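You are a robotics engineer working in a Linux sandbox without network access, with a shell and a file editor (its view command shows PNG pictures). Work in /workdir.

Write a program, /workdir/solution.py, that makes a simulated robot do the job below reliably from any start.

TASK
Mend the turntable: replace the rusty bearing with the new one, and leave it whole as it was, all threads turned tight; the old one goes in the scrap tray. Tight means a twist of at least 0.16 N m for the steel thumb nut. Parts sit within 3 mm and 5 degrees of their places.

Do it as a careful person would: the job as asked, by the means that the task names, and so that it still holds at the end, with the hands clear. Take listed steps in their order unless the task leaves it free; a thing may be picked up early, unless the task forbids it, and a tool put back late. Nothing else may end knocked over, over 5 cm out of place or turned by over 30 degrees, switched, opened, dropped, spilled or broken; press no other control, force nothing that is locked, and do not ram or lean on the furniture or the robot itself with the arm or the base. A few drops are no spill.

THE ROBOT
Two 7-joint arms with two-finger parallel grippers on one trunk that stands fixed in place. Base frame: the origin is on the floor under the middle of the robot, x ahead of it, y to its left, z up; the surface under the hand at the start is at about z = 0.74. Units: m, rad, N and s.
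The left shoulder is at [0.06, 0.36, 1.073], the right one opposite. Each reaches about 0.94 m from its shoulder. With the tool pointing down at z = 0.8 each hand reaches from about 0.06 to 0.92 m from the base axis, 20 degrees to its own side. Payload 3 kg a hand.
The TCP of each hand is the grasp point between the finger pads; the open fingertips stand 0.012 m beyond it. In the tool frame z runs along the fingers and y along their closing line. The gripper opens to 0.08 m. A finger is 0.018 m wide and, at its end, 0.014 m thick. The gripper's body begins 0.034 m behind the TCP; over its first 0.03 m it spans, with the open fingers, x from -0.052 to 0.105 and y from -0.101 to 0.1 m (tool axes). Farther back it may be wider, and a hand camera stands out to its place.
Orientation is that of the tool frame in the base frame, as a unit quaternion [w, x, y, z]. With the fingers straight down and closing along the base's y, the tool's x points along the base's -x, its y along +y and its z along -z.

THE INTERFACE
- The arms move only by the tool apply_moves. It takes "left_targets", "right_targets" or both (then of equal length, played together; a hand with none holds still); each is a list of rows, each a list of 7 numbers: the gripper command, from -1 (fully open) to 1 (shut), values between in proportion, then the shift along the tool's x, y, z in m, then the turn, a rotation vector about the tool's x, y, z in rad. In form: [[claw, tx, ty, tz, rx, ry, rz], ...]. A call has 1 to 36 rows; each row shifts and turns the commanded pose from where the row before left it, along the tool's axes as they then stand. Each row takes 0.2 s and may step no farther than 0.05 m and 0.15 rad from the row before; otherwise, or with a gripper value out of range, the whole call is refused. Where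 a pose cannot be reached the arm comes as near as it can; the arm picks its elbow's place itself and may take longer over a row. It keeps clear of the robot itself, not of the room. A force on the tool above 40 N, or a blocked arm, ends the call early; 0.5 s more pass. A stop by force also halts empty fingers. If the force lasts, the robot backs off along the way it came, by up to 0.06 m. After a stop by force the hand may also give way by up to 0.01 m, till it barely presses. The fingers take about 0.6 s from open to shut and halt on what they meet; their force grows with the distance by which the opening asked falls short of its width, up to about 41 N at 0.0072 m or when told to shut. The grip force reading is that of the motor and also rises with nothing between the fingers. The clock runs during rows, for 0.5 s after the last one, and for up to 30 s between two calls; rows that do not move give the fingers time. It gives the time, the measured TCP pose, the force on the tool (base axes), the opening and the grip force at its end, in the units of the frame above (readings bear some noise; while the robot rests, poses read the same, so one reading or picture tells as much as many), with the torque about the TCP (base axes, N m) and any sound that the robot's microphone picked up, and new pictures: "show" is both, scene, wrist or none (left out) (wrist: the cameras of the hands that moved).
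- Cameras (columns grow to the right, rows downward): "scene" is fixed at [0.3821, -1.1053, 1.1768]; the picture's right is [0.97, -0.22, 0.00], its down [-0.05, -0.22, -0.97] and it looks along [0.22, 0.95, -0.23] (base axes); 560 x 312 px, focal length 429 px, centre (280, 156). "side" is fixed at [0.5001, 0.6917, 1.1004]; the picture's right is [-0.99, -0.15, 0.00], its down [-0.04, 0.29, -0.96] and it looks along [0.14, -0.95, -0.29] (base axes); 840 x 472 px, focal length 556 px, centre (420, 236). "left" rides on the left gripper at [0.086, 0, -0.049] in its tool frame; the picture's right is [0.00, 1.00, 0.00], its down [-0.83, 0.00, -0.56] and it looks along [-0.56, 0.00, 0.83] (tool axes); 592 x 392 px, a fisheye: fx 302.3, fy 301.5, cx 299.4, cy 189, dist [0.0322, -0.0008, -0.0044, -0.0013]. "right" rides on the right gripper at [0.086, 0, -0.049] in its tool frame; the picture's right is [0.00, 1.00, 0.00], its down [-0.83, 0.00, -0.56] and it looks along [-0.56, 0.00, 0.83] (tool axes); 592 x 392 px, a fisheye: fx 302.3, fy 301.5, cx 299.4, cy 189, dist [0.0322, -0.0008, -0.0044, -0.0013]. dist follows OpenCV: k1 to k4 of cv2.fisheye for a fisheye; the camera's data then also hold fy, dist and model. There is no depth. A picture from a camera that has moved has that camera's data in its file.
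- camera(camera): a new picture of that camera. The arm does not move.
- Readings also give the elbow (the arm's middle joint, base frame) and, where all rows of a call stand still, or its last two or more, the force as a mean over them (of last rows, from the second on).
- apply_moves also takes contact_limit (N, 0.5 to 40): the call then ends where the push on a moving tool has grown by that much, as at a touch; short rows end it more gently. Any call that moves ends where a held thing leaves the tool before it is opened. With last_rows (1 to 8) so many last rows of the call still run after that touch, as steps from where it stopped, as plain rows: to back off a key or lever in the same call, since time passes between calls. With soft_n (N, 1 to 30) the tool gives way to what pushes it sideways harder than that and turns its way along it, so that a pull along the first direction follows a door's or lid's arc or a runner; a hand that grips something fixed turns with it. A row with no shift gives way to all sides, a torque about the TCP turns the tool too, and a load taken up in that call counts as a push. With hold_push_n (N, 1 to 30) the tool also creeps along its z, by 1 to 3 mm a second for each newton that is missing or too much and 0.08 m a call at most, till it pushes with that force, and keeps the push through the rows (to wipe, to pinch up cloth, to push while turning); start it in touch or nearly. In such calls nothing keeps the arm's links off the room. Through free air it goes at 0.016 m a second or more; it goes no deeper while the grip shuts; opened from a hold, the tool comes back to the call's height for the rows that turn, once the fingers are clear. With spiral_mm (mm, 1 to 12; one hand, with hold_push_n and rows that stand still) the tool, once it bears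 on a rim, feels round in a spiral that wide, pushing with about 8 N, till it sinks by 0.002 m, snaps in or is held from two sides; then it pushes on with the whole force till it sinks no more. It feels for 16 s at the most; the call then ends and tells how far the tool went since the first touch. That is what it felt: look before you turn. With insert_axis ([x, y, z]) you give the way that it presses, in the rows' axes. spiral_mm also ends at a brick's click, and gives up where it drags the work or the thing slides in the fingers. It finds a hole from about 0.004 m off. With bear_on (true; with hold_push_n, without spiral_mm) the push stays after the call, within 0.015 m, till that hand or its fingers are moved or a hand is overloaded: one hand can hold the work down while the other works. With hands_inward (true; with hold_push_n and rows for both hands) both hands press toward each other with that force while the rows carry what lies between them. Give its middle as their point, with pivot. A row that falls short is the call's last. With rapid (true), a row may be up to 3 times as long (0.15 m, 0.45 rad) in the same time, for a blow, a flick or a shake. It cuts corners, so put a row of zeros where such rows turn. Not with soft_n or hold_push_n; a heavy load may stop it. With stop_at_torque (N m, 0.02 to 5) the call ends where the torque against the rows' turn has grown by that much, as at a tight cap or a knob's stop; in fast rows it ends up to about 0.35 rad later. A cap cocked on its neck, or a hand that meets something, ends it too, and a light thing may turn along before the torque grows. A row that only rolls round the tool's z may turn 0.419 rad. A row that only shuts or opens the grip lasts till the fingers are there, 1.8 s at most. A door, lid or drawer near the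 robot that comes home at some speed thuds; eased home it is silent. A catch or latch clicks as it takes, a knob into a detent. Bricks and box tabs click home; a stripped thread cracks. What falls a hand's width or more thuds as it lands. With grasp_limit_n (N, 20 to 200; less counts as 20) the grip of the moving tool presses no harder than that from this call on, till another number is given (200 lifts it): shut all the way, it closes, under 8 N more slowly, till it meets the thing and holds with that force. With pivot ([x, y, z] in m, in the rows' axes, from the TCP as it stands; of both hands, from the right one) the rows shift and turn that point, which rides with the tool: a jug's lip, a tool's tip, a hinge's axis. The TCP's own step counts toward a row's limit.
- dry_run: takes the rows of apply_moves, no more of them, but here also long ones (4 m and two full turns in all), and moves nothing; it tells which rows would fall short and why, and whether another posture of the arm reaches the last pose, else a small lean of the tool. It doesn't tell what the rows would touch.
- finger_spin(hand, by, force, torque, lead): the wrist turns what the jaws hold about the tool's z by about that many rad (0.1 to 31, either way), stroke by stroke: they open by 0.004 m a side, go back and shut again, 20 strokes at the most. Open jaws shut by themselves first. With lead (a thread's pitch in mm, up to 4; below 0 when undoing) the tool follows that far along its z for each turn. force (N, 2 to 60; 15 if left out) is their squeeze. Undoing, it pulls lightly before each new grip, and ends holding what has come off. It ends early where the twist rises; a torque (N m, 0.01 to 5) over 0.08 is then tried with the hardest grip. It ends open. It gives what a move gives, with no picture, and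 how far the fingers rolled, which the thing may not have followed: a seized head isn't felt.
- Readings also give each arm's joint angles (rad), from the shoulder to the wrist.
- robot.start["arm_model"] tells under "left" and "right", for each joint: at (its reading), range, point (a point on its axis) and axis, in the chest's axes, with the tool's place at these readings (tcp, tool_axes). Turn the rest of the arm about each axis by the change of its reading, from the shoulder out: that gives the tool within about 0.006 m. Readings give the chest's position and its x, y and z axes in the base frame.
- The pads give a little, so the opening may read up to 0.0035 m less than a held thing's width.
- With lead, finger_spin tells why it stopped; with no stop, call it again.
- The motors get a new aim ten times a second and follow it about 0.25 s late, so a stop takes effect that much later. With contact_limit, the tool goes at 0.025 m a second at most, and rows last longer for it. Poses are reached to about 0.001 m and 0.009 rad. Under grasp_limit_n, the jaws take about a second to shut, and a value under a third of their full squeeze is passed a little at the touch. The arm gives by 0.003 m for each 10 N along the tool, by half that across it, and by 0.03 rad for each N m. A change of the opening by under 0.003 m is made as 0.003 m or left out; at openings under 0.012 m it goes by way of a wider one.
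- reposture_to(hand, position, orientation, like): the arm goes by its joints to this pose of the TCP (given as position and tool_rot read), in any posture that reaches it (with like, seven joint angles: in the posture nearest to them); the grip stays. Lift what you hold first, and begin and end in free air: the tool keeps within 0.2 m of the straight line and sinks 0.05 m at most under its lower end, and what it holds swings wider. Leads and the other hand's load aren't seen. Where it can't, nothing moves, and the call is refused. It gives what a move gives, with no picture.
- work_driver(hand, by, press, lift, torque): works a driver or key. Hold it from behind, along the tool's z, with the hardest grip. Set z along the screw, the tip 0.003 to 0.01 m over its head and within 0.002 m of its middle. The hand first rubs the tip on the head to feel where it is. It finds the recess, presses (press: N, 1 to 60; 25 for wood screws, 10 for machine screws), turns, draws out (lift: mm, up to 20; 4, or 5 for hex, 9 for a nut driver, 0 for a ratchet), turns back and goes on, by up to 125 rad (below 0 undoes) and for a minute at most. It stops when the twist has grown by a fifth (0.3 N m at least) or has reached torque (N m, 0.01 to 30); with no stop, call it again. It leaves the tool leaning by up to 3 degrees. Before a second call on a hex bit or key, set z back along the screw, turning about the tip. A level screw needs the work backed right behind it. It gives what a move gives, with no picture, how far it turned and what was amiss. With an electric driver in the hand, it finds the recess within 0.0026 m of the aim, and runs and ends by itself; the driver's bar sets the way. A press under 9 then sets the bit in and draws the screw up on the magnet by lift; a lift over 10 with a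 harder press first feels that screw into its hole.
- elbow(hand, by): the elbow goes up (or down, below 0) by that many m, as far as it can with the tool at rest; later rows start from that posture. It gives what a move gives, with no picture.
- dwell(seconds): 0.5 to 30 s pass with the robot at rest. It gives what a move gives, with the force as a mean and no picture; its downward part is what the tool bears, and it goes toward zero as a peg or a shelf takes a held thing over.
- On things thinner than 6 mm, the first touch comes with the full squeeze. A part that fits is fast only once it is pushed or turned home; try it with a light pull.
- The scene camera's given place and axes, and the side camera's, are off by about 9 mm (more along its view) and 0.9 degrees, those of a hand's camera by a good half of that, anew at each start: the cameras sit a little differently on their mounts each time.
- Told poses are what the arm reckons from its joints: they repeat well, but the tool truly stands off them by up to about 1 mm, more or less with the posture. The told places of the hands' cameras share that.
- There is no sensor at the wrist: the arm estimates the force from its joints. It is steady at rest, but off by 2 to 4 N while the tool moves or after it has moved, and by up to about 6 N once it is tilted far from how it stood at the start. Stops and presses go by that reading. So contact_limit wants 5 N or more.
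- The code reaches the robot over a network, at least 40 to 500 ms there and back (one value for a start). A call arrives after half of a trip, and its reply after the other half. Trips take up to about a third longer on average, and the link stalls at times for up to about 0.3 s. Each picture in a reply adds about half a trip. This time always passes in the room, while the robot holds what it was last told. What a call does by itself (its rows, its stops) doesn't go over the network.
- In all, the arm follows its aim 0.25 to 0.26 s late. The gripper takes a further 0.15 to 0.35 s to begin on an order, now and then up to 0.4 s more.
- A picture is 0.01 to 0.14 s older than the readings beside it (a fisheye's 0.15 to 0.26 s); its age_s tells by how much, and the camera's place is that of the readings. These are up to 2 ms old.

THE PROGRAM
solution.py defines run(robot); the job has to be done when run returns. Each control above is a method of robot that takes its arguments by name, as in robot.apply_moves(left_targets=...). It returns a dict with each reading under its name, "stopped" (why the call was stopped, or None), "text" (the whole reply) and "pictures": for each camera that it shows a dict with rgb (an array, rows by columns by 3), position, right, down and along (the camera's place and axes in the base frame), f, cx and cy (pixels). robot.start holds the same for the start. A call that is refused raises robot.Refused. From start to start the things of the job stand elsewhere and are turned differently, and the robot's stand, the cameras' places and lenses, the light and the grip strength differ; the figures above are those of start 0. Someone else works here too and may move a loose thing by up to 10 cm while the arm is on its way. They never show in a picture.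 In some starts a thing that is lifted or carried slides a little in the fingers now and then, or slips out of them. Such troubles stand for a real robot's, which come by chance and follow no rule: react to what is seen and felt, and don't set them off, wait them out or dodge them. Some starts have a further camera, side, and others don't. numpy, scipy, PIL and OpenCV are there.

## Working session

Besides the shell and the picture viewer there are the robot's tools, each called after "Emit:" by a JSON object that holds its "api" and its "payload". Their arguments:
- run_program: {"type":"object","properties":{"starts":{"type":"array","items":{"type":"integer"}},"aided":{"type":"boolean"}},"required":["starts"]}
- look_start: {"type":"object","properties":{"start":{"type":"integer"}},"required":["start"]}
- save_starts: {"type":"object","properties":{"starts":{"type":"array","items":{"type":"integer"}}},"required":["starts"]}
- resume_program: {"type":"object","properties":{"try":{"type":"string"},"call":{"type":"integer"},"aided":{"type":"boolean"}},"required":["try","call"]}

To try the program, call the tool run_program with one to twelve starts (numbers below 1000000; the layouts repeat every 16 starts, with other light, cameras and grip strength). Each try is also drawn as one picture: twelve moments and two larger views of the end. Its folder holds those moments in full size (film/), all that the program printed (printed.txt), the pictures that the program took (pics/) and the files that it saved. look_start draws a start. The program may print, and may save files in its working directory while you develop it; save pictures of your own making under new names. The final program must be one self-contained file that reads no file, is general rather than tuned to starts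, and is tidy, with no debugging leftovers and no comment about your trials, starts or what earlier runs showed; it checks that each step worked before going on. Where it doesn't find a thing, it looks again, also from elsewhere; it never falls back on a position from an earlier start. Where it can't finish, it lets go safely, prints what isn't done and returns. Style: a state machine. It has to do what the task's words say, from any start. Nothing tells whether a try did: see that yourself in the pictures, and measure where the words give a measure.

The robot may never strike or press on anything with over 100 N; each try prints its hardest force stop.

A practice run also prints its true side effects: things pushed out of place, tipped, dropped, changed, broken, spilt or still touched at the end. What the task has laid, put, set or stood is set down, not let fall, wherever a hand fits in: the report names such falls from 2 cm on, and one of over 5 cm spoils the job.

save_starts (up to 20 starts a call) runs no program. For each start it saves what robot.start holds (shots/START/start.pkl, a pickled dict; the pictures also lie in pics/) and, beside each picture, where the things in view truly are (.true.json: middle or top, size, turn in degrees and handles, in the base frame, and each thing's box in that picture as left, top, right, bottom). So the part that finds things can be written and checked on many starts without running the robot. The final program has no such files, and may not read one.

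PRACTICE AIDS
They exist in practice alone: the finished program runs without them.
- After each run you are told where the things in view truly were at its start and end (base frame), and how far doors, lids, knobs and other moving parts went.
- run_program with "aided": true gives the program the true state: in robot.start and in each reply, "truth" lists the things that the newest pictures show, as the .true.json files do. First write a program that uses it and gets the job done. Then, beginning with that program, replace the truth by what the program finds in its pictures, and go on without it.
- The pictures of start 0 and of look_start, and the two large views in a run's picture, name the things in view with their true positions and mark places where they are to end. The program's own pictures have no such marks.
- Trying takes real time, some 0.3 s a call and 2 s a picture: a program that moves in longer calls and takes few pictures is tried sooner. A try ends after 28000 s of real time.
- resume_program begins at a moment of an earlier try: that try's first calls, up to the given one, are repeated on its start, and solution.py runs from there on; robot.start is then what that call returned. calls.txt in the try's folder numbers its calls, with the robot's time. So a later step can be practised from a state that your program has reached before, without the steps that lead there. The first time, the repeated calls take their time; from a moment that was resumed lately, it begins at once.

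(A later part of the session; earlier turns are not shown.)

Emit:
{"api": "run_program", "payload": {"starts": [110,105,107,97,99,102,103,104,106,108,109,111], "aided": true}}

```text
start 110: the program ran to its end; ended at 816 s after 414 calls; force stops 0; side effects: none; picture: runs/020_start110/film.png
truly, at the start (base frame, m): turntable base middle [0.788, -0.017, 0.802], turned -75.0 degrees; new bearing middle [0.769, 0.139, 0.75], turned -115.0 degrees; black index disc middle [0.788, -0.017, 0.791], turned -75.0 degrees; brass sleeve middle [0.788, -0.017, 0.807], turned -75.0 degrees; white platter middle [0.788, -0.017, 0.822], turned -75.0 degrees; blue collar middle [0.788, -0.017, 0.833], turned -75.0 degrees; steel thumb nut middle [0.788, -0.017, 0.847], turned -75.0 degrees; red dust cap middle [0.788, -0.017, 0.863], turned -75.0 degrees; rusty bearing middle [0.788, -0.017, 0.778], turned -75.0 degrees; turn scrap top [0.706, -0.187, 0.744], turned -103.0 degrees; scrap tray middle [0.706, -0.187, 0.748], turned -103.0 degrees; folded teal t-shirt middle [0.655, -0.415, 0.771], turned -89.0 degrees; folded teal t-shirt middle [0.665, -0.411, 0.75], turned -91.0 degrees; cube care case middle [0.68, 0.35, 0.752], turned -90.0 degrees; trophy middle [0.815, -0.34, 0.766], turned -90.0 degrees; blue dropper cap middle [0.552, 0.5, 0.751], turned -90.0 degrees
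truly, at the end (base frame, m): turntable base middle [0.789, -0.017, 0.802], turned -75.0 degrees; new bearing middle [0.789, -0.017, 0.778], turned 142.0 degrees; black index disc middle [0.789, -0.017, 0.791], turned -61.0 degrees; brass sleeve middle [0.789, -0.017, 0.807], turned -75.0 degrees; white platter middle [0.789, -0.017, 0.822], turned -75.0 degrees; blue collar middle [0.789, -0.017, 0.833], turned -75.0 degrees; steel thumb nut middle [0.789, -0.017, 0.847], turned 175.0 degrees; red dust cap middle [0.789, -0.017, 0.863], turned -75.0 degrees; rusty bearing middle [0.705, -0.188, 0.75], turned -72.0 degrees; turn scrap top [0.706, -0.187, 0.744], turned -103.0 degrees; blue dropper cap middle [0.552, 0.5, 0.751], turned -90.0 degrees; red oil dropper middle [0.603, 0.5, 0.771], turned -90.0 degrees; yellow tension key middle [0.655, 0.5, 0.763], turned -90.0 degrees; folded teal t-shirt middle [0.655, -0.415, 0.771], turned -89.0 degrees
#408 t=803 Setback in 'fit': the right hand did not get where it was sent (out of reach)
#414 t=816 The turntable is mended.

start 105: the program ran to its end; ended at 387 s after 206 calls; force stops 0; side effects: none; picture: runs/020_start105/film.png
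truly, at the start (base frame, m): turntable base middle [0.543, -0.043, 0.802], turned -90.0 degrees; new bearing middle [0.521, 0.151, 0.75], turned -103.0 degrees; black index disc middle [0.543, -0.043, 0.791], turned -90.0 degrees; brass sleeve middle [0.543, -0.043, 0.807], turned -90.0 degrees; white platter middle [0.543, -0.043, 0.822], turned -90.0 degrees; blue collar middle [0.543, -0.043, 0.833], turned -90.0 degrees; steel thumb nut middle [0.543, -0.043, 0.847], turned -90.0 degrees; red dust cap middle [0.543, -0.043, 0.863], turned -90.0 degrees; rusty bearing middle [0.543, -0.043, 0.778], turned -90.0 degrees; turn scrap top [0.532, -0.167, 0.744], turned -91.0 degrees; folded teal t-shirt middle [0.455, -0.415, 0.771], turned -89.0 degrees; folded teal t-shirt middle [0.465, -0.411, 0.75], turned -91.0 degrees; trophy middle [0.615, -0.34, 0.766], turned -90.0 degrees; scrap tray middle [0.532, -0.167, 0.748], turned -91.0 degrees; spares tray middle [0.521, 0.151, 0.748], turned -103.0 degrees; orange cloth middle [0.711, 0.286, 0.755], its own corners [[0.679, 0.386, 0.741], [0.713, 0.311, 0.741], [0.788, 0.224, 0.741], [0.758, 0.324, 0.742]], 27% lying open
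truly, at the end (base frame, m): turntable base middle [0.543, -0.043, 0.802], turned -90.0 degrees; new bearing middle [0.543, -0.044, 0.778], turned -132.0 degrees; black index disc middle [0.391, 0.127, 0.747], turned -73.0 degrees; brass sleeve middle [0.403, -0.093, 0.749], turned -88.0 degrees; white platter middle [0.403, -0.194, 0.746], turned -140.0 degrees; blue collar middle [0.443, -0.133, 0.745], turned -63.0 degrees; steel thumb nut middle [0.452, -0.013, 0.747], turned -174.0 degrees; red dust cap middle [0.454, -0.074, 0.748], turned -87.0 degrees; rusty bearing middle [0.533, -0.166, 0.75], turned 19.0 degrees; turn scrap top [0.532, -0.167, 0.744], turned -91.0 degrees; red oil dropper middle [0.403, 0.5, 0.771], turned -90.0 degrees; yellow tension key middle [0.455, 0.5, 0.763], turned -90.0 degrees; blue dropper cap middle [0.352, 0.5, 0.751], turned -90.0 degrees; green tin lid middle [0.513, 0.5, 0.745], turned -90.0 degrees; red dropper cap middle [0.57, 0.5, 0.751], turned -90.0 degrees; spares tray middle [0.521, 0.151, 0.748], turned -103.0 degrees
#192 t=364 Setback in 'fetch': the black index disc is not to be seen
#197 t=372 Setback in 'fetch': the black index disc is not to be seen
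#202 t=381 Setback in 'fetch': the black index disc is not to be seen
#202 t=381 Not done.

start 107: the program ran to its end; ended at 344 s after 191 calls; force stops 0; side effects: none; picture: runs/020_start107/film.png
truly, at the start (base frame, m): turntable base middle [0.758, 0.083, 0.802], turned -59.0 degrees; new bearing middle [0.694, 0.236, 0.75], turned -68.0 degrees; black index disc middle [0.758, 0.083, 0.791], turned -59.0 degrees; brass sleeve middle [0.758, 0.083, 0.807], turned -59.0 degrees; white platter middle [0.758, 0.083, 0.822], turned -59.0 degrees; blue collar middle [0.758, 0.083, 0.833], turned -59.0 degrees; steel thumb nut middle [0.758, 0.083, 0.847], turned -59.0 degrees; red dust cap middle [0.758, 0.083, 0.863], turned -59.0 degrees; rusty bearing middle [0.758, 0.083, 0.778], turned -59.0 degrees; turn scrap top [0.686, -0.107, 0.744], turned -63.0 degrees; folded teal t-shirt middle [0.605, -0.315, 0.771], turned -89.0 degrees; spares tray middle [0.694, 0.236, 0.748], turned -68.0 degrees; folded teal t-shirt middle [0.615, -0.311, 0.75], turned -91.0 degrees; trophy middle [0.765, -0.24, 0.766], turned -90.0 degrees; cube care case middle [0.63, 0.45, 0.752], turned -90.0 degrees; scrap tray middle [0.686, -0.107, 0.748], turned -63.0 degrees
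truly, at the end (base frame, m): turntable base middle [0.758, 0.083, 0.802], turned -59.0 degrees; new bearing middle [0.757, 0.083, 0.778], turned -78.0 degrees; black index disc middle [0.587, 0.234, 0.747], turned -60.0 degrees; brass sleeve middle [0.589, 0.163, 0.749], turned -87.0 degrees; white platter middle [0.598, 0.073, 0.746], turned -66.0 degrees; blue collar middle [0.677, 0.024, 0.745], turned -38.0 degrees; steel thumb nut middle [0.638, 0.133, 0.747], turned -162.0 degrees; red dust cap middle [0.668, 0.073, 0.748], turned -63.0 degrees; rusty bearing middle [0.685, -0.107, 0.75], turned -93.0 degrees; turn scrap top [0.687, -0.107, 0.744], turned -63.0 degrees; spares tray middle [0.694, 0.236, 0.748], turned -68.0 degrees; cube care case middle [0.63, 0.45, 0.752], turned -90.0 degrees
#186 t=338 The black index disc slipped out of the fingers.
#186 t=338 Not done.

start 97: the program ran to its end; ended at 592 s after 354 calls; force stops 0; side effects: none; picture: runs/020_start97/film.png
truly, at the start (base frame, m): turntable base middle [0.626, -0.014, 0.802], turned -114.0 degrees; new bearing middle [0.655, 0.157, 0.75], turned -112.0 degrees; black index disc middle [0.626, -0.014, 0.791], turned -114.0 degrees; brass sleeve middle [0.626, -0.014, 0.807], turned -114.0 degrees; white platter middle [0.626, -0.014, 0.822], turned -114.0 degrees; blue collar middle [0.626, -0.014, 0.833], turned -114.0 degrees; steel thumb nut middle [0.626, -0.014, 0.847], turned -114.0 degrees; red dust cap middle [0.626, -0.014, 0.863], turned -114.0 degrees; rusty bearing middle [0.626, -0.014, 0.778], turned -114.0 degrees; turn scrap top [0.676, -0.212, 0.744], turned -53.0 degrees; cube care case middle [0.58, 0.35, 0.752], turned -90.0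 degrees; spares tray middle [0.655, 0.157, 0.748], turned -112.0 degrees; orange cloth middle [0.811, 0.286, 0.755], its own corners [[0.779, 0.386, 0.741], [0.813, 0.311, 0.741], [0.888, 0.224, 0.741], [0.858, 0.324, 0.742]], 27% lying open; yellow tension key middle [0.555, 0.5, 0.763], turned -90.0 degrees; red oil dropper middle [0.503, 0.5, 0.771], turned -90.0 degrees; green tin lid middle [0.613, 0.5, 0.745], turned -90.0 degrees
truly, at the end (base frame, m): turntable base middle [0.626, -0.014, 0.802], turned -114.0 degrees; new bearing middle [0.627, -0.014, 0.778], turned 118.0 degrees; black index disc middle [0.627, -0.014, 0.791], turned -108.0 degrees; brass sleeve middle [0.627, -0.013, 0.807], turned -98.0 degrees; white platter middle [0.627, -0.014, 0.822], turned -113.0 degrees; blue collar middle [0.627, -0.014, 0.833], turned -113.0 degrees; steel thumb nut middle [0.626, -0.014, 0.847], turned 141.0 degrees; red dust cap middle [0.626, -0.014, 0.863], turned -113.0 degrees; rusty bearing middle [0.676, -0.211, 0.75], turned -132.0 degrees; turn scrap top [0.676, -0.212, 0.744], turned -53.0 degrees; red oil dropper middle [0.503, 0.5, 0.771], turned -90.0 degrees; blue dropper cap middle [0.452, 0.5, 0.751], turned -90.0 degrees; yellow tension key middle [0.555, 0.5, 0.763], turned -90.0 degrees; folded teal t-shirt middle [0.555, -0.415, 0.771], turned -89.0 degrees; folded teal t-shirt middle [0.565, -0.411, 0.75], turned -91.0 degrees; green tin lid middle [0.613, 0.5, 0.745], turned -90.0 degrees
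#354 t=592 The turntable is mended.

start 99: the program ran to its end; ended at 542 s after 351 calls; force stops 0; side effects: none; picture: runs/020_start99/film.png
truly, at the start (base frame, m): turntable base middle [0.588, 0.1, 0.802], turned -112.0 degrees; new bearing middle [0.634, 0.263, 0.75], turned -125.0 degrees; black index disc middle [0.588, 0.1, 0.791], turned -112.0 degrees; brass sleeve middle [0.588, 0.1, 0.807], turned -112.0 degrees; white platter middle [0.588, 0.1, 0.822], turned -112.0 degrees; blue collar middle [0.588, 0.1, 0.833], turned -112.0 degrees; steel thumb nut middle [0.588, 0.1, 0.847], turned -112.0 degrees; red dust cap middle [0.588, 0.1, 0.863], turned -112.0 degrees; rusty bearing middle [0.588, 0.1, 0.778], turned -112.0 degrees; turn scrap top [0.662, -0.065, 0.744], turned -101.0 degrees; trophy middle [0.665, -0.19, 0.766], turned -90.0 degrees; folded teal t-shirt middle [0.505, -0.264, 0.771], turned -89.0 degrees; folded teal t-shirt middle [0.515, -0.26, 0.75], turned -91.0 degrees; gift box middle [0.715, -0.3, 0.76], turned -90.0 degrees; medal middle [0.735, -0.19, 0.749], turned -86.0 degrees; scrap tray middle [0.662, -0.065, 0.748], turned -101.0 degrees
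truly, at the end (base frame, m): turntable base middle [0.588, 0.1, 0.802], turned -112.0 degrees; new bearing middle [0.588, 0.1, 0.778], turned -104.0 degrees; black index disc middle [0.588, 0.1, 0.791], turned -98.0 degrees; brass sleeve middle [0.588, 0.099, 0.807], turned -111.0 degrees; white platter middle [0.588, 0.099, 0.822], turned -111.0 degrees; blue collar middle [0.588, 0.1, 0.833], turned -102.0 degrees; steel thumb nut middle [0.588, 0.1, 0.847], turned 147.0 degrees; red dust cap middle [0.588, 0.1, 0.863], turned -111.0 degrees; rusty bearing middle [0.662, -0.066, 0.75], turned -120.0 degrees; turn scrap top [0.662, -0.065, 0.744], turned -101.0 degrees; red oil dropper middle [0.453, 0.65, 0.771], turned -90.0 degrees; cube care case middle [0.53, 0.5, 0.752], turned -90.0 degrees; blue dropper cap middle [0.402, 0.65, 0.751], turned -90.0 degrees; yellow tension key middle [0.505, 0.65, 0.763], turned -90.0 degrees; green tin lid middle [0.563, 0.65, 0.745], turned -90.0 degrees; big cube core middle [0.57, -0.695, 0.779], turned -90.0 degrees
#351 t=542 The turntable is mended.

start 102: the program ran to its end; ended at 584 s after 341 calls; force stops 0; side effects: none; picture: runs/020_start102/film.png
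truly, at the start (base frame, m): turntable base middle [0.633, 0.053, 0.802], turned -49.0 degrees; new bearing middle [0.661, 0.265, 0.75], turned -127.0 degrees; black index disc middle [0.633, 0.053, 0.791], turned -49.0 degrees; brass sleeve middle [0.633, 0.053, 0.807], turned -49.0 degrees; white platter middle [0.633, 0.053, 0.822], turned -49.0 degrees; blue collar middle [0.633, 0.053, 0.833], turned -49.0 degrees; steel thumb nut middle [0.633, 0.053, 0.847], turned -49.0 degrees; red dust cap middle [0.633, 0.053, 0.863], turned -49.0 degrees; rusty bearing middle [0.633, 0.053, 0.778], turned -49.0 degrees; turn scrap top [0.712, -0.096, 0.744], turned -75.0 degrees; folded teal t-shirt middle [0.555, -0.315, 0.771], turned -89.0 degrees; folded teal t-shirt middle [0.565, -0.311, 0.75], turned -91.0 degrees; trophy middle [0.715, -0.24, 0.766], turned -90.0 degrees; medal middle [0.785, -0.24, 0.749], turned -86.0 degrees; scrap tray middle [0.712, -0.096, 0.748], turned -75.0 degrees; gift box middle [0.765, -0.35, 0.76], turned -90.0 degrees
truly, at the end (base frame, m): turntable base middle [0.633, 0.053, 0.802], turned -49.0 degrees; new bearing middle [0.633, 0.053, 0.778], turned -145.0 degrees; black index disc middle [0.633, 0.053, 0.791], turned 26.0 degrees; brass sleeve middle [0.633, 0.052, 0.807], turned -48.0 degrees; white platter middle [0.633, 0.053, 0.822], turned -49.0 degrees; blue collar middle [0.632, 0.053, 0.833], turned -48.0 degrees; steel thumb nut middle [0.633, 0.053, 0.847], turned -159.0 degrees; red dust cap middle [0.633, 0.053, 0.863], turned -49.0 degrees; rusty bearing middle [0.714, -0.094, 0.75], turned -42.0 degrees; turn scrap top [0.712, -0.096, 0.744], turned -75.0 degrees; cube care case middle [0.58, 0.45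, 0.752], turned -90.0 degrees; folded teal t-shirt middle [0.555, -0.315, 0.771], turned -89.0 degrees; green tin lid middle [0.613, 0.6, 0.745], turned -90.0 degrees
#341 t=584 The turntable is mended.

start 103: the program ran to its end; ended at 549 s after 343 calls; force stops 0; side effects: none; picture: runs/020_start103/film.png
truly, at the start (base frame, m): turntable base middle [0.599, 0.123, 0.802], turned -105.0 degrees; new bearing middle [0.65, 0.339, 0.75], turned -87.0 degrees; black index disc middle [0.599, 0.123, 0.791], turned -105.0 degrees; brass sleeve middle [0.599, 0.123, 0.807], turned -105.0 degrees; white platter middle [0.599, 0.123, 0.822], turned -105.0 degrees; blue collar middle [0.599, 0.123, 0.833], turned -105.0 degrees; steel thumb nut middle [0.599, 0.123, 0.847], turned -105.0 degrees; red dust cap middle [0.599, 0.123, 0.863], turned -105.0 degrees; rusty bearing middle [0.599, 0.123, 0.778], turned -105.0 degrees; turn scrap top [0.671, -0.046, 0.744], turned -110.0 degrees; trophy middle [0.665, -0.19, 0.766], turned -90.0 degrees; scrap tray middle [0.671, -0.046, 0.748], turned -110.0 degrees; folded teal t-shirt middle [0.505, -0.264, 0.771], turned -89.0 degrees; folded teal t-shirt middle [0.515, -0.26, 0.75], turned -91.0 degrees; medal middle [0.735, -0.19, 0.749], turned -86.0 degrees; gift box middle [0.715, -0.3, 0.76], turned -90.0 degrees
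truly, at the end (base frame, m): turntable base middle [0.599, 0.123, 0.802], turned -106.0 degrees; new bearing middle [0.6, 0.123, 0.778], turned -107.0 degrees; black index disc middle [0.6, 0.123, 0.791], turned -106.0 degrees; brass sleeve middle [0.6, 0.123, 0.807], turned -100.0 degrees; white platter middle [0.6, 0.122, 0.822], turned -105.0 degrees; blue collar middle [0.6, 0.123, 0.833], turned -105.0 degrees; steel thumb nut middle [0.599, 0.123, 0.847], turned 152.0 degrees; red dust cap middle [0.599, 0.123, 0.863], turned -106.0 degrees; rusty bearing middle [0.671, -0.047, 0.75], turned -144.0 degrees; turn scrap top [0.671, -0.046, 0.744], turned -110.0 degrees; red oil dropper middle [0.453, 0.65, 0.771], turned -90.0 degrees; cube care case middle [0.53, 0.5, 0.752], turned -90.0 degrees; blue dropper cap middle [0.402, 0.65, 0.751], turned -90.0 degrees; yellow tension key middle [0.505, 0.65, 0.763], turned -90.0 degrees; big cube core middle [0.57, -0.695, 0.779], turned -90.0 degrees; green tin lid middle [0.563, 0.65, 0.745], turned -90.0 degrees
#343 t=548 The turntable is mended.

start 104: the program ran to its end; ended at 335 s after 191 calls; force stops 0; side effects: none; picture: runs/020_start104/film.png
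truly, at the start (base frame, m): turntable base middle [0.551, 0.101, 0.802], turned -115.0 degrees; new bearing middle [0.775, 0.183, 0.75], turned -123.0 degrees; black index disc middle [0.551, 0.101, 0.791], turned -115.0 degrees; brass sleeve middle [0.551, 0.101, 0.807], turned -115.0 degrees; white platter middle [0.551, 0.101, 0.822], turned -115.0 degrees; blue collar middle [0.551, 0.101, 0.833], turned -115.0 degrees; steel thumb nut middle [0.551, 0.101, 0.847], turned -115.0 degrees; red dust cap middle [0.551, 0.101, 0.863], turned -115.0 degrees; rusty bearing middle [0.551, 0.101, 0.778], turned -115.0 degrees; turn scrap top [0.713, -0.043, 0.744], turned -77.0 degrees; cube care case middle [0.63, 0.45, 0.752], turned -90.0 degrees; folded teal t-shirt middle [0.605, -0.314, 0.771], turned -89.0 degrees; scrap tray middle [0.713, -0.043, 0.748], turned -77.0 degrees; spares tray middle [0.775, 0.183, 0.748], turned -123.0 degrees; folded teal t-shirt middle [0.615, -0.31, 0.75], turned -91.0 degrees; trophy middle [0.765, -0.24, 0.766], turned -90.0 degrees
truly, at the end (base frame, m): turntable base middle [0.551, 0.101, 0.802], turned -115.0 degrees; new bearing middle [0.552, 0.101, 0.778], turned -136.0 degrees; black index disc middle [0.663, 0.23, 0.747], turned -115.0 degrees; brass sleeve middle [0.531, -0.05, 0.749], turned -100.0 degrees; white platter middle [0.6, -0.029, 0.746], turned -108.0 degrees; blue collar middle [0.591, 0.271, 0.745], turned -89.0 degrees; steel thumb nut middle [0.531, 0.261, 0.747], turned 180.0 degrees; red dust cap middle [0.532, 0.001, 0.748], turned -96.0 degrees; rusty bearing middle [0.713, -0.043, 0.75], turned -119.0 degrees; turn scrap top [0.713, -0.043, 0.744], turned -77.0 degrees; spares tray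 middle [0.775, 0.183, 0.748], turned -123.0 degrees; scrap tray middle [0.713, -0.043, 0.748], turned -77.0 degrees; cube care case middle [0.63, 0.45, 0.752], turned -90.0 degrees
#186 t=329 The black index disc slipped out of the fingers.
#186 t=329 Not done.

start 106: the program ran to its end; ended at 531 s after 340 calls; force stops 0; side effects: none; picture: runs/020_start106/film.png
truly, at the start (base frame, m): turntable base middle [0.605, 0.114, 0.802], turned -115.0 degrees; new bearing middle [0.636, 0.323, 0.75], turned -76.0 degrees; black index disc middle [0.605, 0.114, 0.791], turned -115.0 degrees; brass sleeve middle [0.605, 0.114, 0.807], turned -115.0 degrees; white platter middle [0.605, 0.114, 0.822], turned -115.0 degrees; blue collar middle [0.605, 0.114, 0.833], turned -115.0 degrees; steel thumb nut middle [0.605, 0.114, 0.847], turned -115.0 degrees; red dust cap middle [0.605, 0.114, 0.863], turned -115.0 degrees; rusty bearing middle [0.605, 0.114, 0.778], turned -115.0 degrees; turn scrap top [0.568, -0.059, 0.744], turned -85.0 degrees; trophy middle [0.665, -0.19, 0.766], turned -90.0 degrees; folded teal t-shirt middle [0.505, -0.264, 0.771], turned -89.0 degrees; folded teal t-shirt middle [0.515, -0.26, 0.75], turned -91.0 degrees; scrap tray middle [0.568, -0.059, 0.748], turned -85.0 degrees; medal middle [0.735, -0.19, 0.749], turned -86.0 degrees; gift box middle [0.715, -0.3, 0.76], turned -90.0 degrees
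truly, at the end (base frame, m): turntable base middle [0.605, 0.115, 0.802], turned -115.0 degrees; new bearing middle [0.606, 0.115, 0.778], turned -139.0 degrees; black index disc middle [0.606, 0.115, 0.791], turned -115.0 degrees; brass sleeve middle [0.606, 0.114, 0.807], turned -121.0 degrees; white platter middle [0.606, 0.114, 0.822], turned -115.0 degrees; blue collar middle [0.606, 0.114, 0.833], turned -114.0 degrees; steel thumb nut middle [0.605, 0.115, 0.847], turned 148.0 degrees; red dust cap middle [0.605, 0.115, 0.863], turned -131.0 degrees; rusty bearing middle [0.567, -0.059, 0.75], turned -159.0 degrees; turn scrap top [0.568, -0.059, 0.744], turned -85.0 degrees; cube care case middle [0.53, 0.5, 0.752], turned -90.0 degrees; yellow tension key middle [0.505, 0.65, 0.763], turned -90.0 degrees; green tin lid middle [0.563, 0.65, 0.745], turned -90.0 degrees; big cube core middle [0.57, -0.695, 0.779], turned -90.0 degrees; folded teal t-shirt middle [0.505, -0.264, 0.771], turned -89.0 degrees; red dropper cap middle [0.62, 0.65, 0.751], turned -90.0 degrees
#340 t=531 The turntable is mended.

start 108: the program ran to its end; ended at 560 s after 340 calls; force stops 0; side effects: none; picture: runs/020_start108/film.png
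truly, at the start (base frame, m): turntable base middle [0.701, 0.004, 0.802], turned -73.0 degrees; new bearing middle [0.7, 0.158, 0.75], turned -69.0 degrees; black index disc middle [0.701, 0.004, 0.791], turned -73.0 degrees; brass sleeve middle [0.701, 0.004, 0.807], turned -73.0 degrees; white platter middle [0.701, 0.004, 0.822], turned -73.0 degrees; blue collar middle [0.701, 0.004, 0.833], turned -73.0 degrees; steel thumb nut middle [0.701, 0.004, 0.847], turned -73.0 degrees; red dust cap middle [0.701, 0.004, 0.863], turned -73.0 degrees; rusty bearing middle [0.701, 0.004, 0.778], turned -73.0 degrees; turn scrap top [0.661, -0.146, 0.744], turned -116.0 degrees; folded teal t-shirt middle [0.605, -0.365, 0.771], turned -89.0 degrees; folded teal t-shirt middle [0.615, -0.361, 0.75], turned -91.0 degrees; trophy middle [0.765, -0.29, 0.766], turned -90.0 degrees; spares tray middle [0.7, 0.158, 0.748], turned -69.0 degrees; scrap tray middle [0.661, -0.146, 0.748], turned -116.0 degrees; medal middle [0.835, -0.29, 0.749], turned -86.0 degrees
truly, at the end (base frame, m): turntable base middle [0.701, 0.003, 0.802], turned -73.0 degrees; new bearing middle [0.702, 0.004, 0.778], turned 41.0 degrees; black index disc middle [0.702, 0.003, 0.791], turned -74.0 degrees; brass sleeve middle [0.702, 0.003, 0.807], turned -79.0 degrees; white platter middle [0.702, 0.004, 0.822], turned -74.0 degrees; blue collar middle [0.702, 0.004, 0.833], turned -74.0 degrees; steel thumb nut middle [0.701, 0.003, 0.847], turned 171.0 degrees; red dust cap middle [0.701, 0.003, 0.863], turned -73.0 degrees; rusty bearing middle [0.662, -0.147, 0.75], turned -113.0 degrees; turn scrap top [0.661, -0.146, 0.744], turned -116.0 degrees; blue dropper cap middle [0.502,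 0.55, 0.751], turned -90.0 degrees; red oil dropper middle [0.553, 0.55, 0.771], turned -90.0 degrees; yellow tension key middle [0.605, 0.55, 0.763], turned -90.0 degrees; folded teal t-shirt middle [0.605, -0.365, 0.771], turned -89.0 degrees; cube care case middle [0.63, 0.4, 0.752], turned -90.0 degrees
#340 t=560 The turntable is mended.

start 109: the program ran to its end; ended at 579 s after 341 calls; force stops 0; side effects: none; picture: runs/020_start109/film.png
truly, at the start (base frame, m): turntable base middle [0.767, -0.048, 0.802], turned -67.0 degrees; new bearing middle [0.656, 0.195, 0.75], turned -75.0 degrees; black index disc middle [0.767, -0.048, 0.791], turned -67.0 degrees; brass sleeve middle [0.767, -0.048, 0.807], turned -67.0 degrees; white platter middle [0.767, -0.048, 0.822], turned -67.0 degrees; blue collar middle [0.767, -0.048, 0.833], turned -67.0 degrees; steel thumb nut middle [0.767, -0.048, 0.847], turned -67.0 degrees; red dust cap middle [0.767, -0.048, 0.863], turned -67.0 degrees; rusty bearing middle [0.767, -0.048, 0.778], turned -67.0 degrees; turn scrap top [0.616, -0.14, 0.744], turned -111.0 degrees; folded teal t-shirt middle [0.505, -0.365, 0.771], turned -89.0 degrees; trophy middle [0.665, -0.29, 0.766], turned -90.0 degrees; folded teal t-shirt middle [0.515, -0.361, 0.75], turned -91.0 degrees; spares tray middle [0.656, 0.195, 0.748], turned -75.0 degrees; gift box middle [0.715, -0.4, 0.76], turned -90.0 degrees; orange cloth middle [0.761, 0.336, 0.755], its own corners [[0.729, 0.436, 0.741], [0.763, 0.361, 0.741], [0.838, 0.274, 0.741], [0.808, 0.374, 0.742]], 27% lying open
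truly, at the end (base frame, m): turntable base middle [0.767, -0.048, 0.802], turned -67.0 degrees; new bearing middle [0.767, -0.048, 0.778], turned -109.0 degrees; black index disc middle [0.767, -0.049, 0.791], turned -67.0 degrees; brass sleeve middle [0.767, -0.049, 0.807], turned -107.0 degrees; white platter middle [0.767, -0.049, 0.822], turned -67.0 degrees; blue collar middle [0.766, -0.049, 0.833], turned -67.0 degrees; steel thumb nut middle [0.767, -0.048, 0.847], turned -170.0 degrees; red dust cap middle [0.767, -0.048, 0.863], turned -67.0 degrees; rusty bearing middle [0.617, -0.14, 0.75], turned -69.0 degrees; turn scrap top [0.617, -0.14, 0.744], turned -111.0 degrees; red oil dropper middle [0.453, 0.55, 0.771], turned -90.0 degrees; blue dropper cap middle [0.402, 0.55, 0.751], turned -90.0 degrees; yellow tension key middle [0.505, 0.55, 0.763], turned -90.0 degrees; folded teal t-shirt middle [0.505, -0.365, 0.771], turned -89.0 degrees; cube care case middle [0.53, 0.4, 0.752], turned -90.0 degrees; green tin lid middle [0.563, 0.55, 0.745], turned -90.0 degrees
#247 t=413 Setback in 'fetch': the steel thumb nut is not to be seen
#341 t=579 The turntable is mended.

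start 111: the program ran to its end; ended at 675 s after 331 calls; force stops 0; side effects: none; picture: runs/020_start111/film.png
truly, at the start (base frame, m): turntable base middle [0.736, 0.056, 0.802], turned -117.0 degrees; new bearing middle [0.685, 0.195, 0.75], turned -90.0 degrees; black index disc middle [0.736, 0.056, 0.791], turned -117.0 degrees; brass sleeve middle [0.736, 0.056, 0.807], turned -117.0 degrees; white platter middle [0.736, 0.056, 0.822], turned -117.0 degrees; blue collar middle [0.736, 0.056, 0.833], turned -117.0 degrees; steel thumb nut middle [0.736, 0.056, 0.847], turned -117.0 degrees; red dust cap middle [0.736, 0.056, 0.863], turned -117.0 degrees; rusty bearing middle [0.736, 0.056, 0.778], turned -117.0 degrees; turn scrap top [0.701, -0.14, 0.744], turned -105.0 degrees; spares tray middle [0.685, 0.195, 0.748], turned -90.0 degrees; folded teal t-shirt middle [0.555, -0.365, 0.771], turned -89.0 degrees; folded teal t-shirt middle [0.565, -0.361, 0.75], turned -91.0 degrees; cube care case middle [0.58, 0.4, 0.752], turned -90.0 degrees; trophy middle [0.715, -0.29, 0.766], turned -90.0 degrees; scrap tray middle [0.701, -0.14, 0.748], turned -105.0 degrees
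truly, at the end (base frame, m): turntable base middle [0.736, 0.056, 0.802], turned -117.0 degrees; new bearing middle [0.736, 0.056, 0.778], turned -70.0 degrees; black index disc middle [0.736, 0.056, 0.791], turned -117.0 degrees; brass sleeve middle [0.736, 0.056, 0.807], turned -120.0 degrees; white platter middle [0.736, 0.056, 0.822], turned -118.0 degrees; blue collar middle [0.736, 0.056, 0.833], turned -118.0 degrees; steel thumb nut middle [0.736, 0.056, 0.847], turned 155.0 degrees; red dust cap middle [0.736, 0.056, 0.863], turned -132.0 degrees; rusty bearing middle [0.701, -0.139, 0.75], turned -145.0 degrees; turn scrap top [0.701, -0.14, 0.744], turned -105.0 degrees; red oil dropper middle [0.503, 0.55, 0.771], turned -90.0 degrees; blue dropper cap middle [0.452, 0.55, 0.751], turned -90.0 degrees; yellow tension key middle [0.555, 0.55, 0.763], turned -90.0 degrees; folded teal t-shirt middle [0.555, -0.365, 0.771], turned -89.0 degrees; cube care case middle [0.58, 0.4, 0.752], turned -90.0 degrees; green tin lid middle [0.613, 0.55, 0.745], turned -90.0 degrees
#331 t=674 The turntable is mended.
```

```bash
cd /workdir && ls && ls runs | tail -30 && wc -l src/*.py && cat build.sh && cat dev/wrap.py
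```

```text
build.sh
dev
pics
runs
shots
solution.py
src
start0
summ.py
v
014_start11
014_start14
014_start9
015_start0
015_start11
015_start14
015_start9
016_start0
016_start1
016_start11
016_start14
016_start2
016_start4
016_start5
016_start9
017_start2
018_start2
019_start4
020_start102
020_start103
020_start104
020_start105
020_start106
020_start107
020_start108
020_start109
020_start110
020_start111
020_start97
020_start99
   60 src/p1_head.py
  220 src/p2_view.py
  101 src/p3_parts.py
  237 src/p4_hand.py
  487 src/p5_job.py
 1105 total
#!/bin/bash
cd /workdir; cat src/p*.py > solution.py
if [ "$1" != final ]; then cat dev/wrap.py "$@" >> solution.py; fi
python3 -c "import ast;ast.parse(open('/workdir/solution.py').read())"


# ---- practice recorder (not part of the final program)
import pickle as _pk, traceback as _tb, sys as _sys
class _Rec:
    def __init__(s, robot):
        s._r=robot; s.start=robot.start; s.Refused=robot.Refused; s.log=[]; s.truth={}; s.tag=''; s.clock=0; s.job=None; s.lines=[]
        s._note('start',{},robot.start)
    def _note(s,name,k,r):
        for t in r.get('truth') or []: s.truth[t['name']]=t
        e={a:b for a,b in r.items() if a!='pictures'}
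        e['pictures']={c:{**{a:b for a,b in p.items() if a!='rgb'},'png':cv2.imencode('.png',p['rgb'][:,:,::-1])[1]} for c,p in (r.get('pictures') or {}).items()}
        f=_sys._getframe(2); names=[]
        while f is not None and f.f_code.co_name!='run': names.append(f.f_code.co_name); f=f.f_back
        tag='/'.join(n for n in names[::-1] if n not in('look','send','<lambda>'))
        j=s.job
        if j is not None:
            e['job']=dict(held=j.held and j.held.name,stack=[p.name for p in j.stack],base=j.base,trays=dict(j.trays),loose={p.name:tuple(v) for p,v in j.loose.items()},mount={h.name:h.mount for h in j.hands},point={h.name:h.point for h in j.hands})
        s.log.append((name,k,e,tag)); s.clock=r.get('clock',s.clock)
        ex=[x[:150] for x in r.get('text','').split('\n') if ('heard' in x or 'left the tool' in x or 'out of reach' in x or '40 N' in x or 'slid' in x or 'blocked' in x or 'spiral' in x)]
        if ex: _say('       #%d t=%.0f %s %s'%(len(s.log)-1,s.clock,tag,ex))
    def __getattr__(s,name):
        f=getattr(s._r,name)
        def call(**k):
            r=f(**k); s._note(name,k,r); return r
        return call
_print=print
def _say(*a):
    REC.lines.append(' '.join(map(str,a)))
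def print(*a):
    t=' '.join(map(str,a))
    if not t.startswith(' '): t='#%d t=%.0f %s'%(len(REC.log)-1,REC.clock,t); _print(t[:170])
    _say(t)
def run(robot):
    global REC
    REC=_Rec(robot)
    try:
        REC.job=Job(REC)
        if 'PREPARE' in globals(): PREPARE(REC.job)
        REC.job.run()
    except Exception: print(_tb.format_exc()[-160:]); _say(_tb.format_exc())
    finally:
        _pk.dump(REC.log,open('log.pkl','wb')); open('notes.txt','w').write('\n'.join(REC.lines)+'\n')
```

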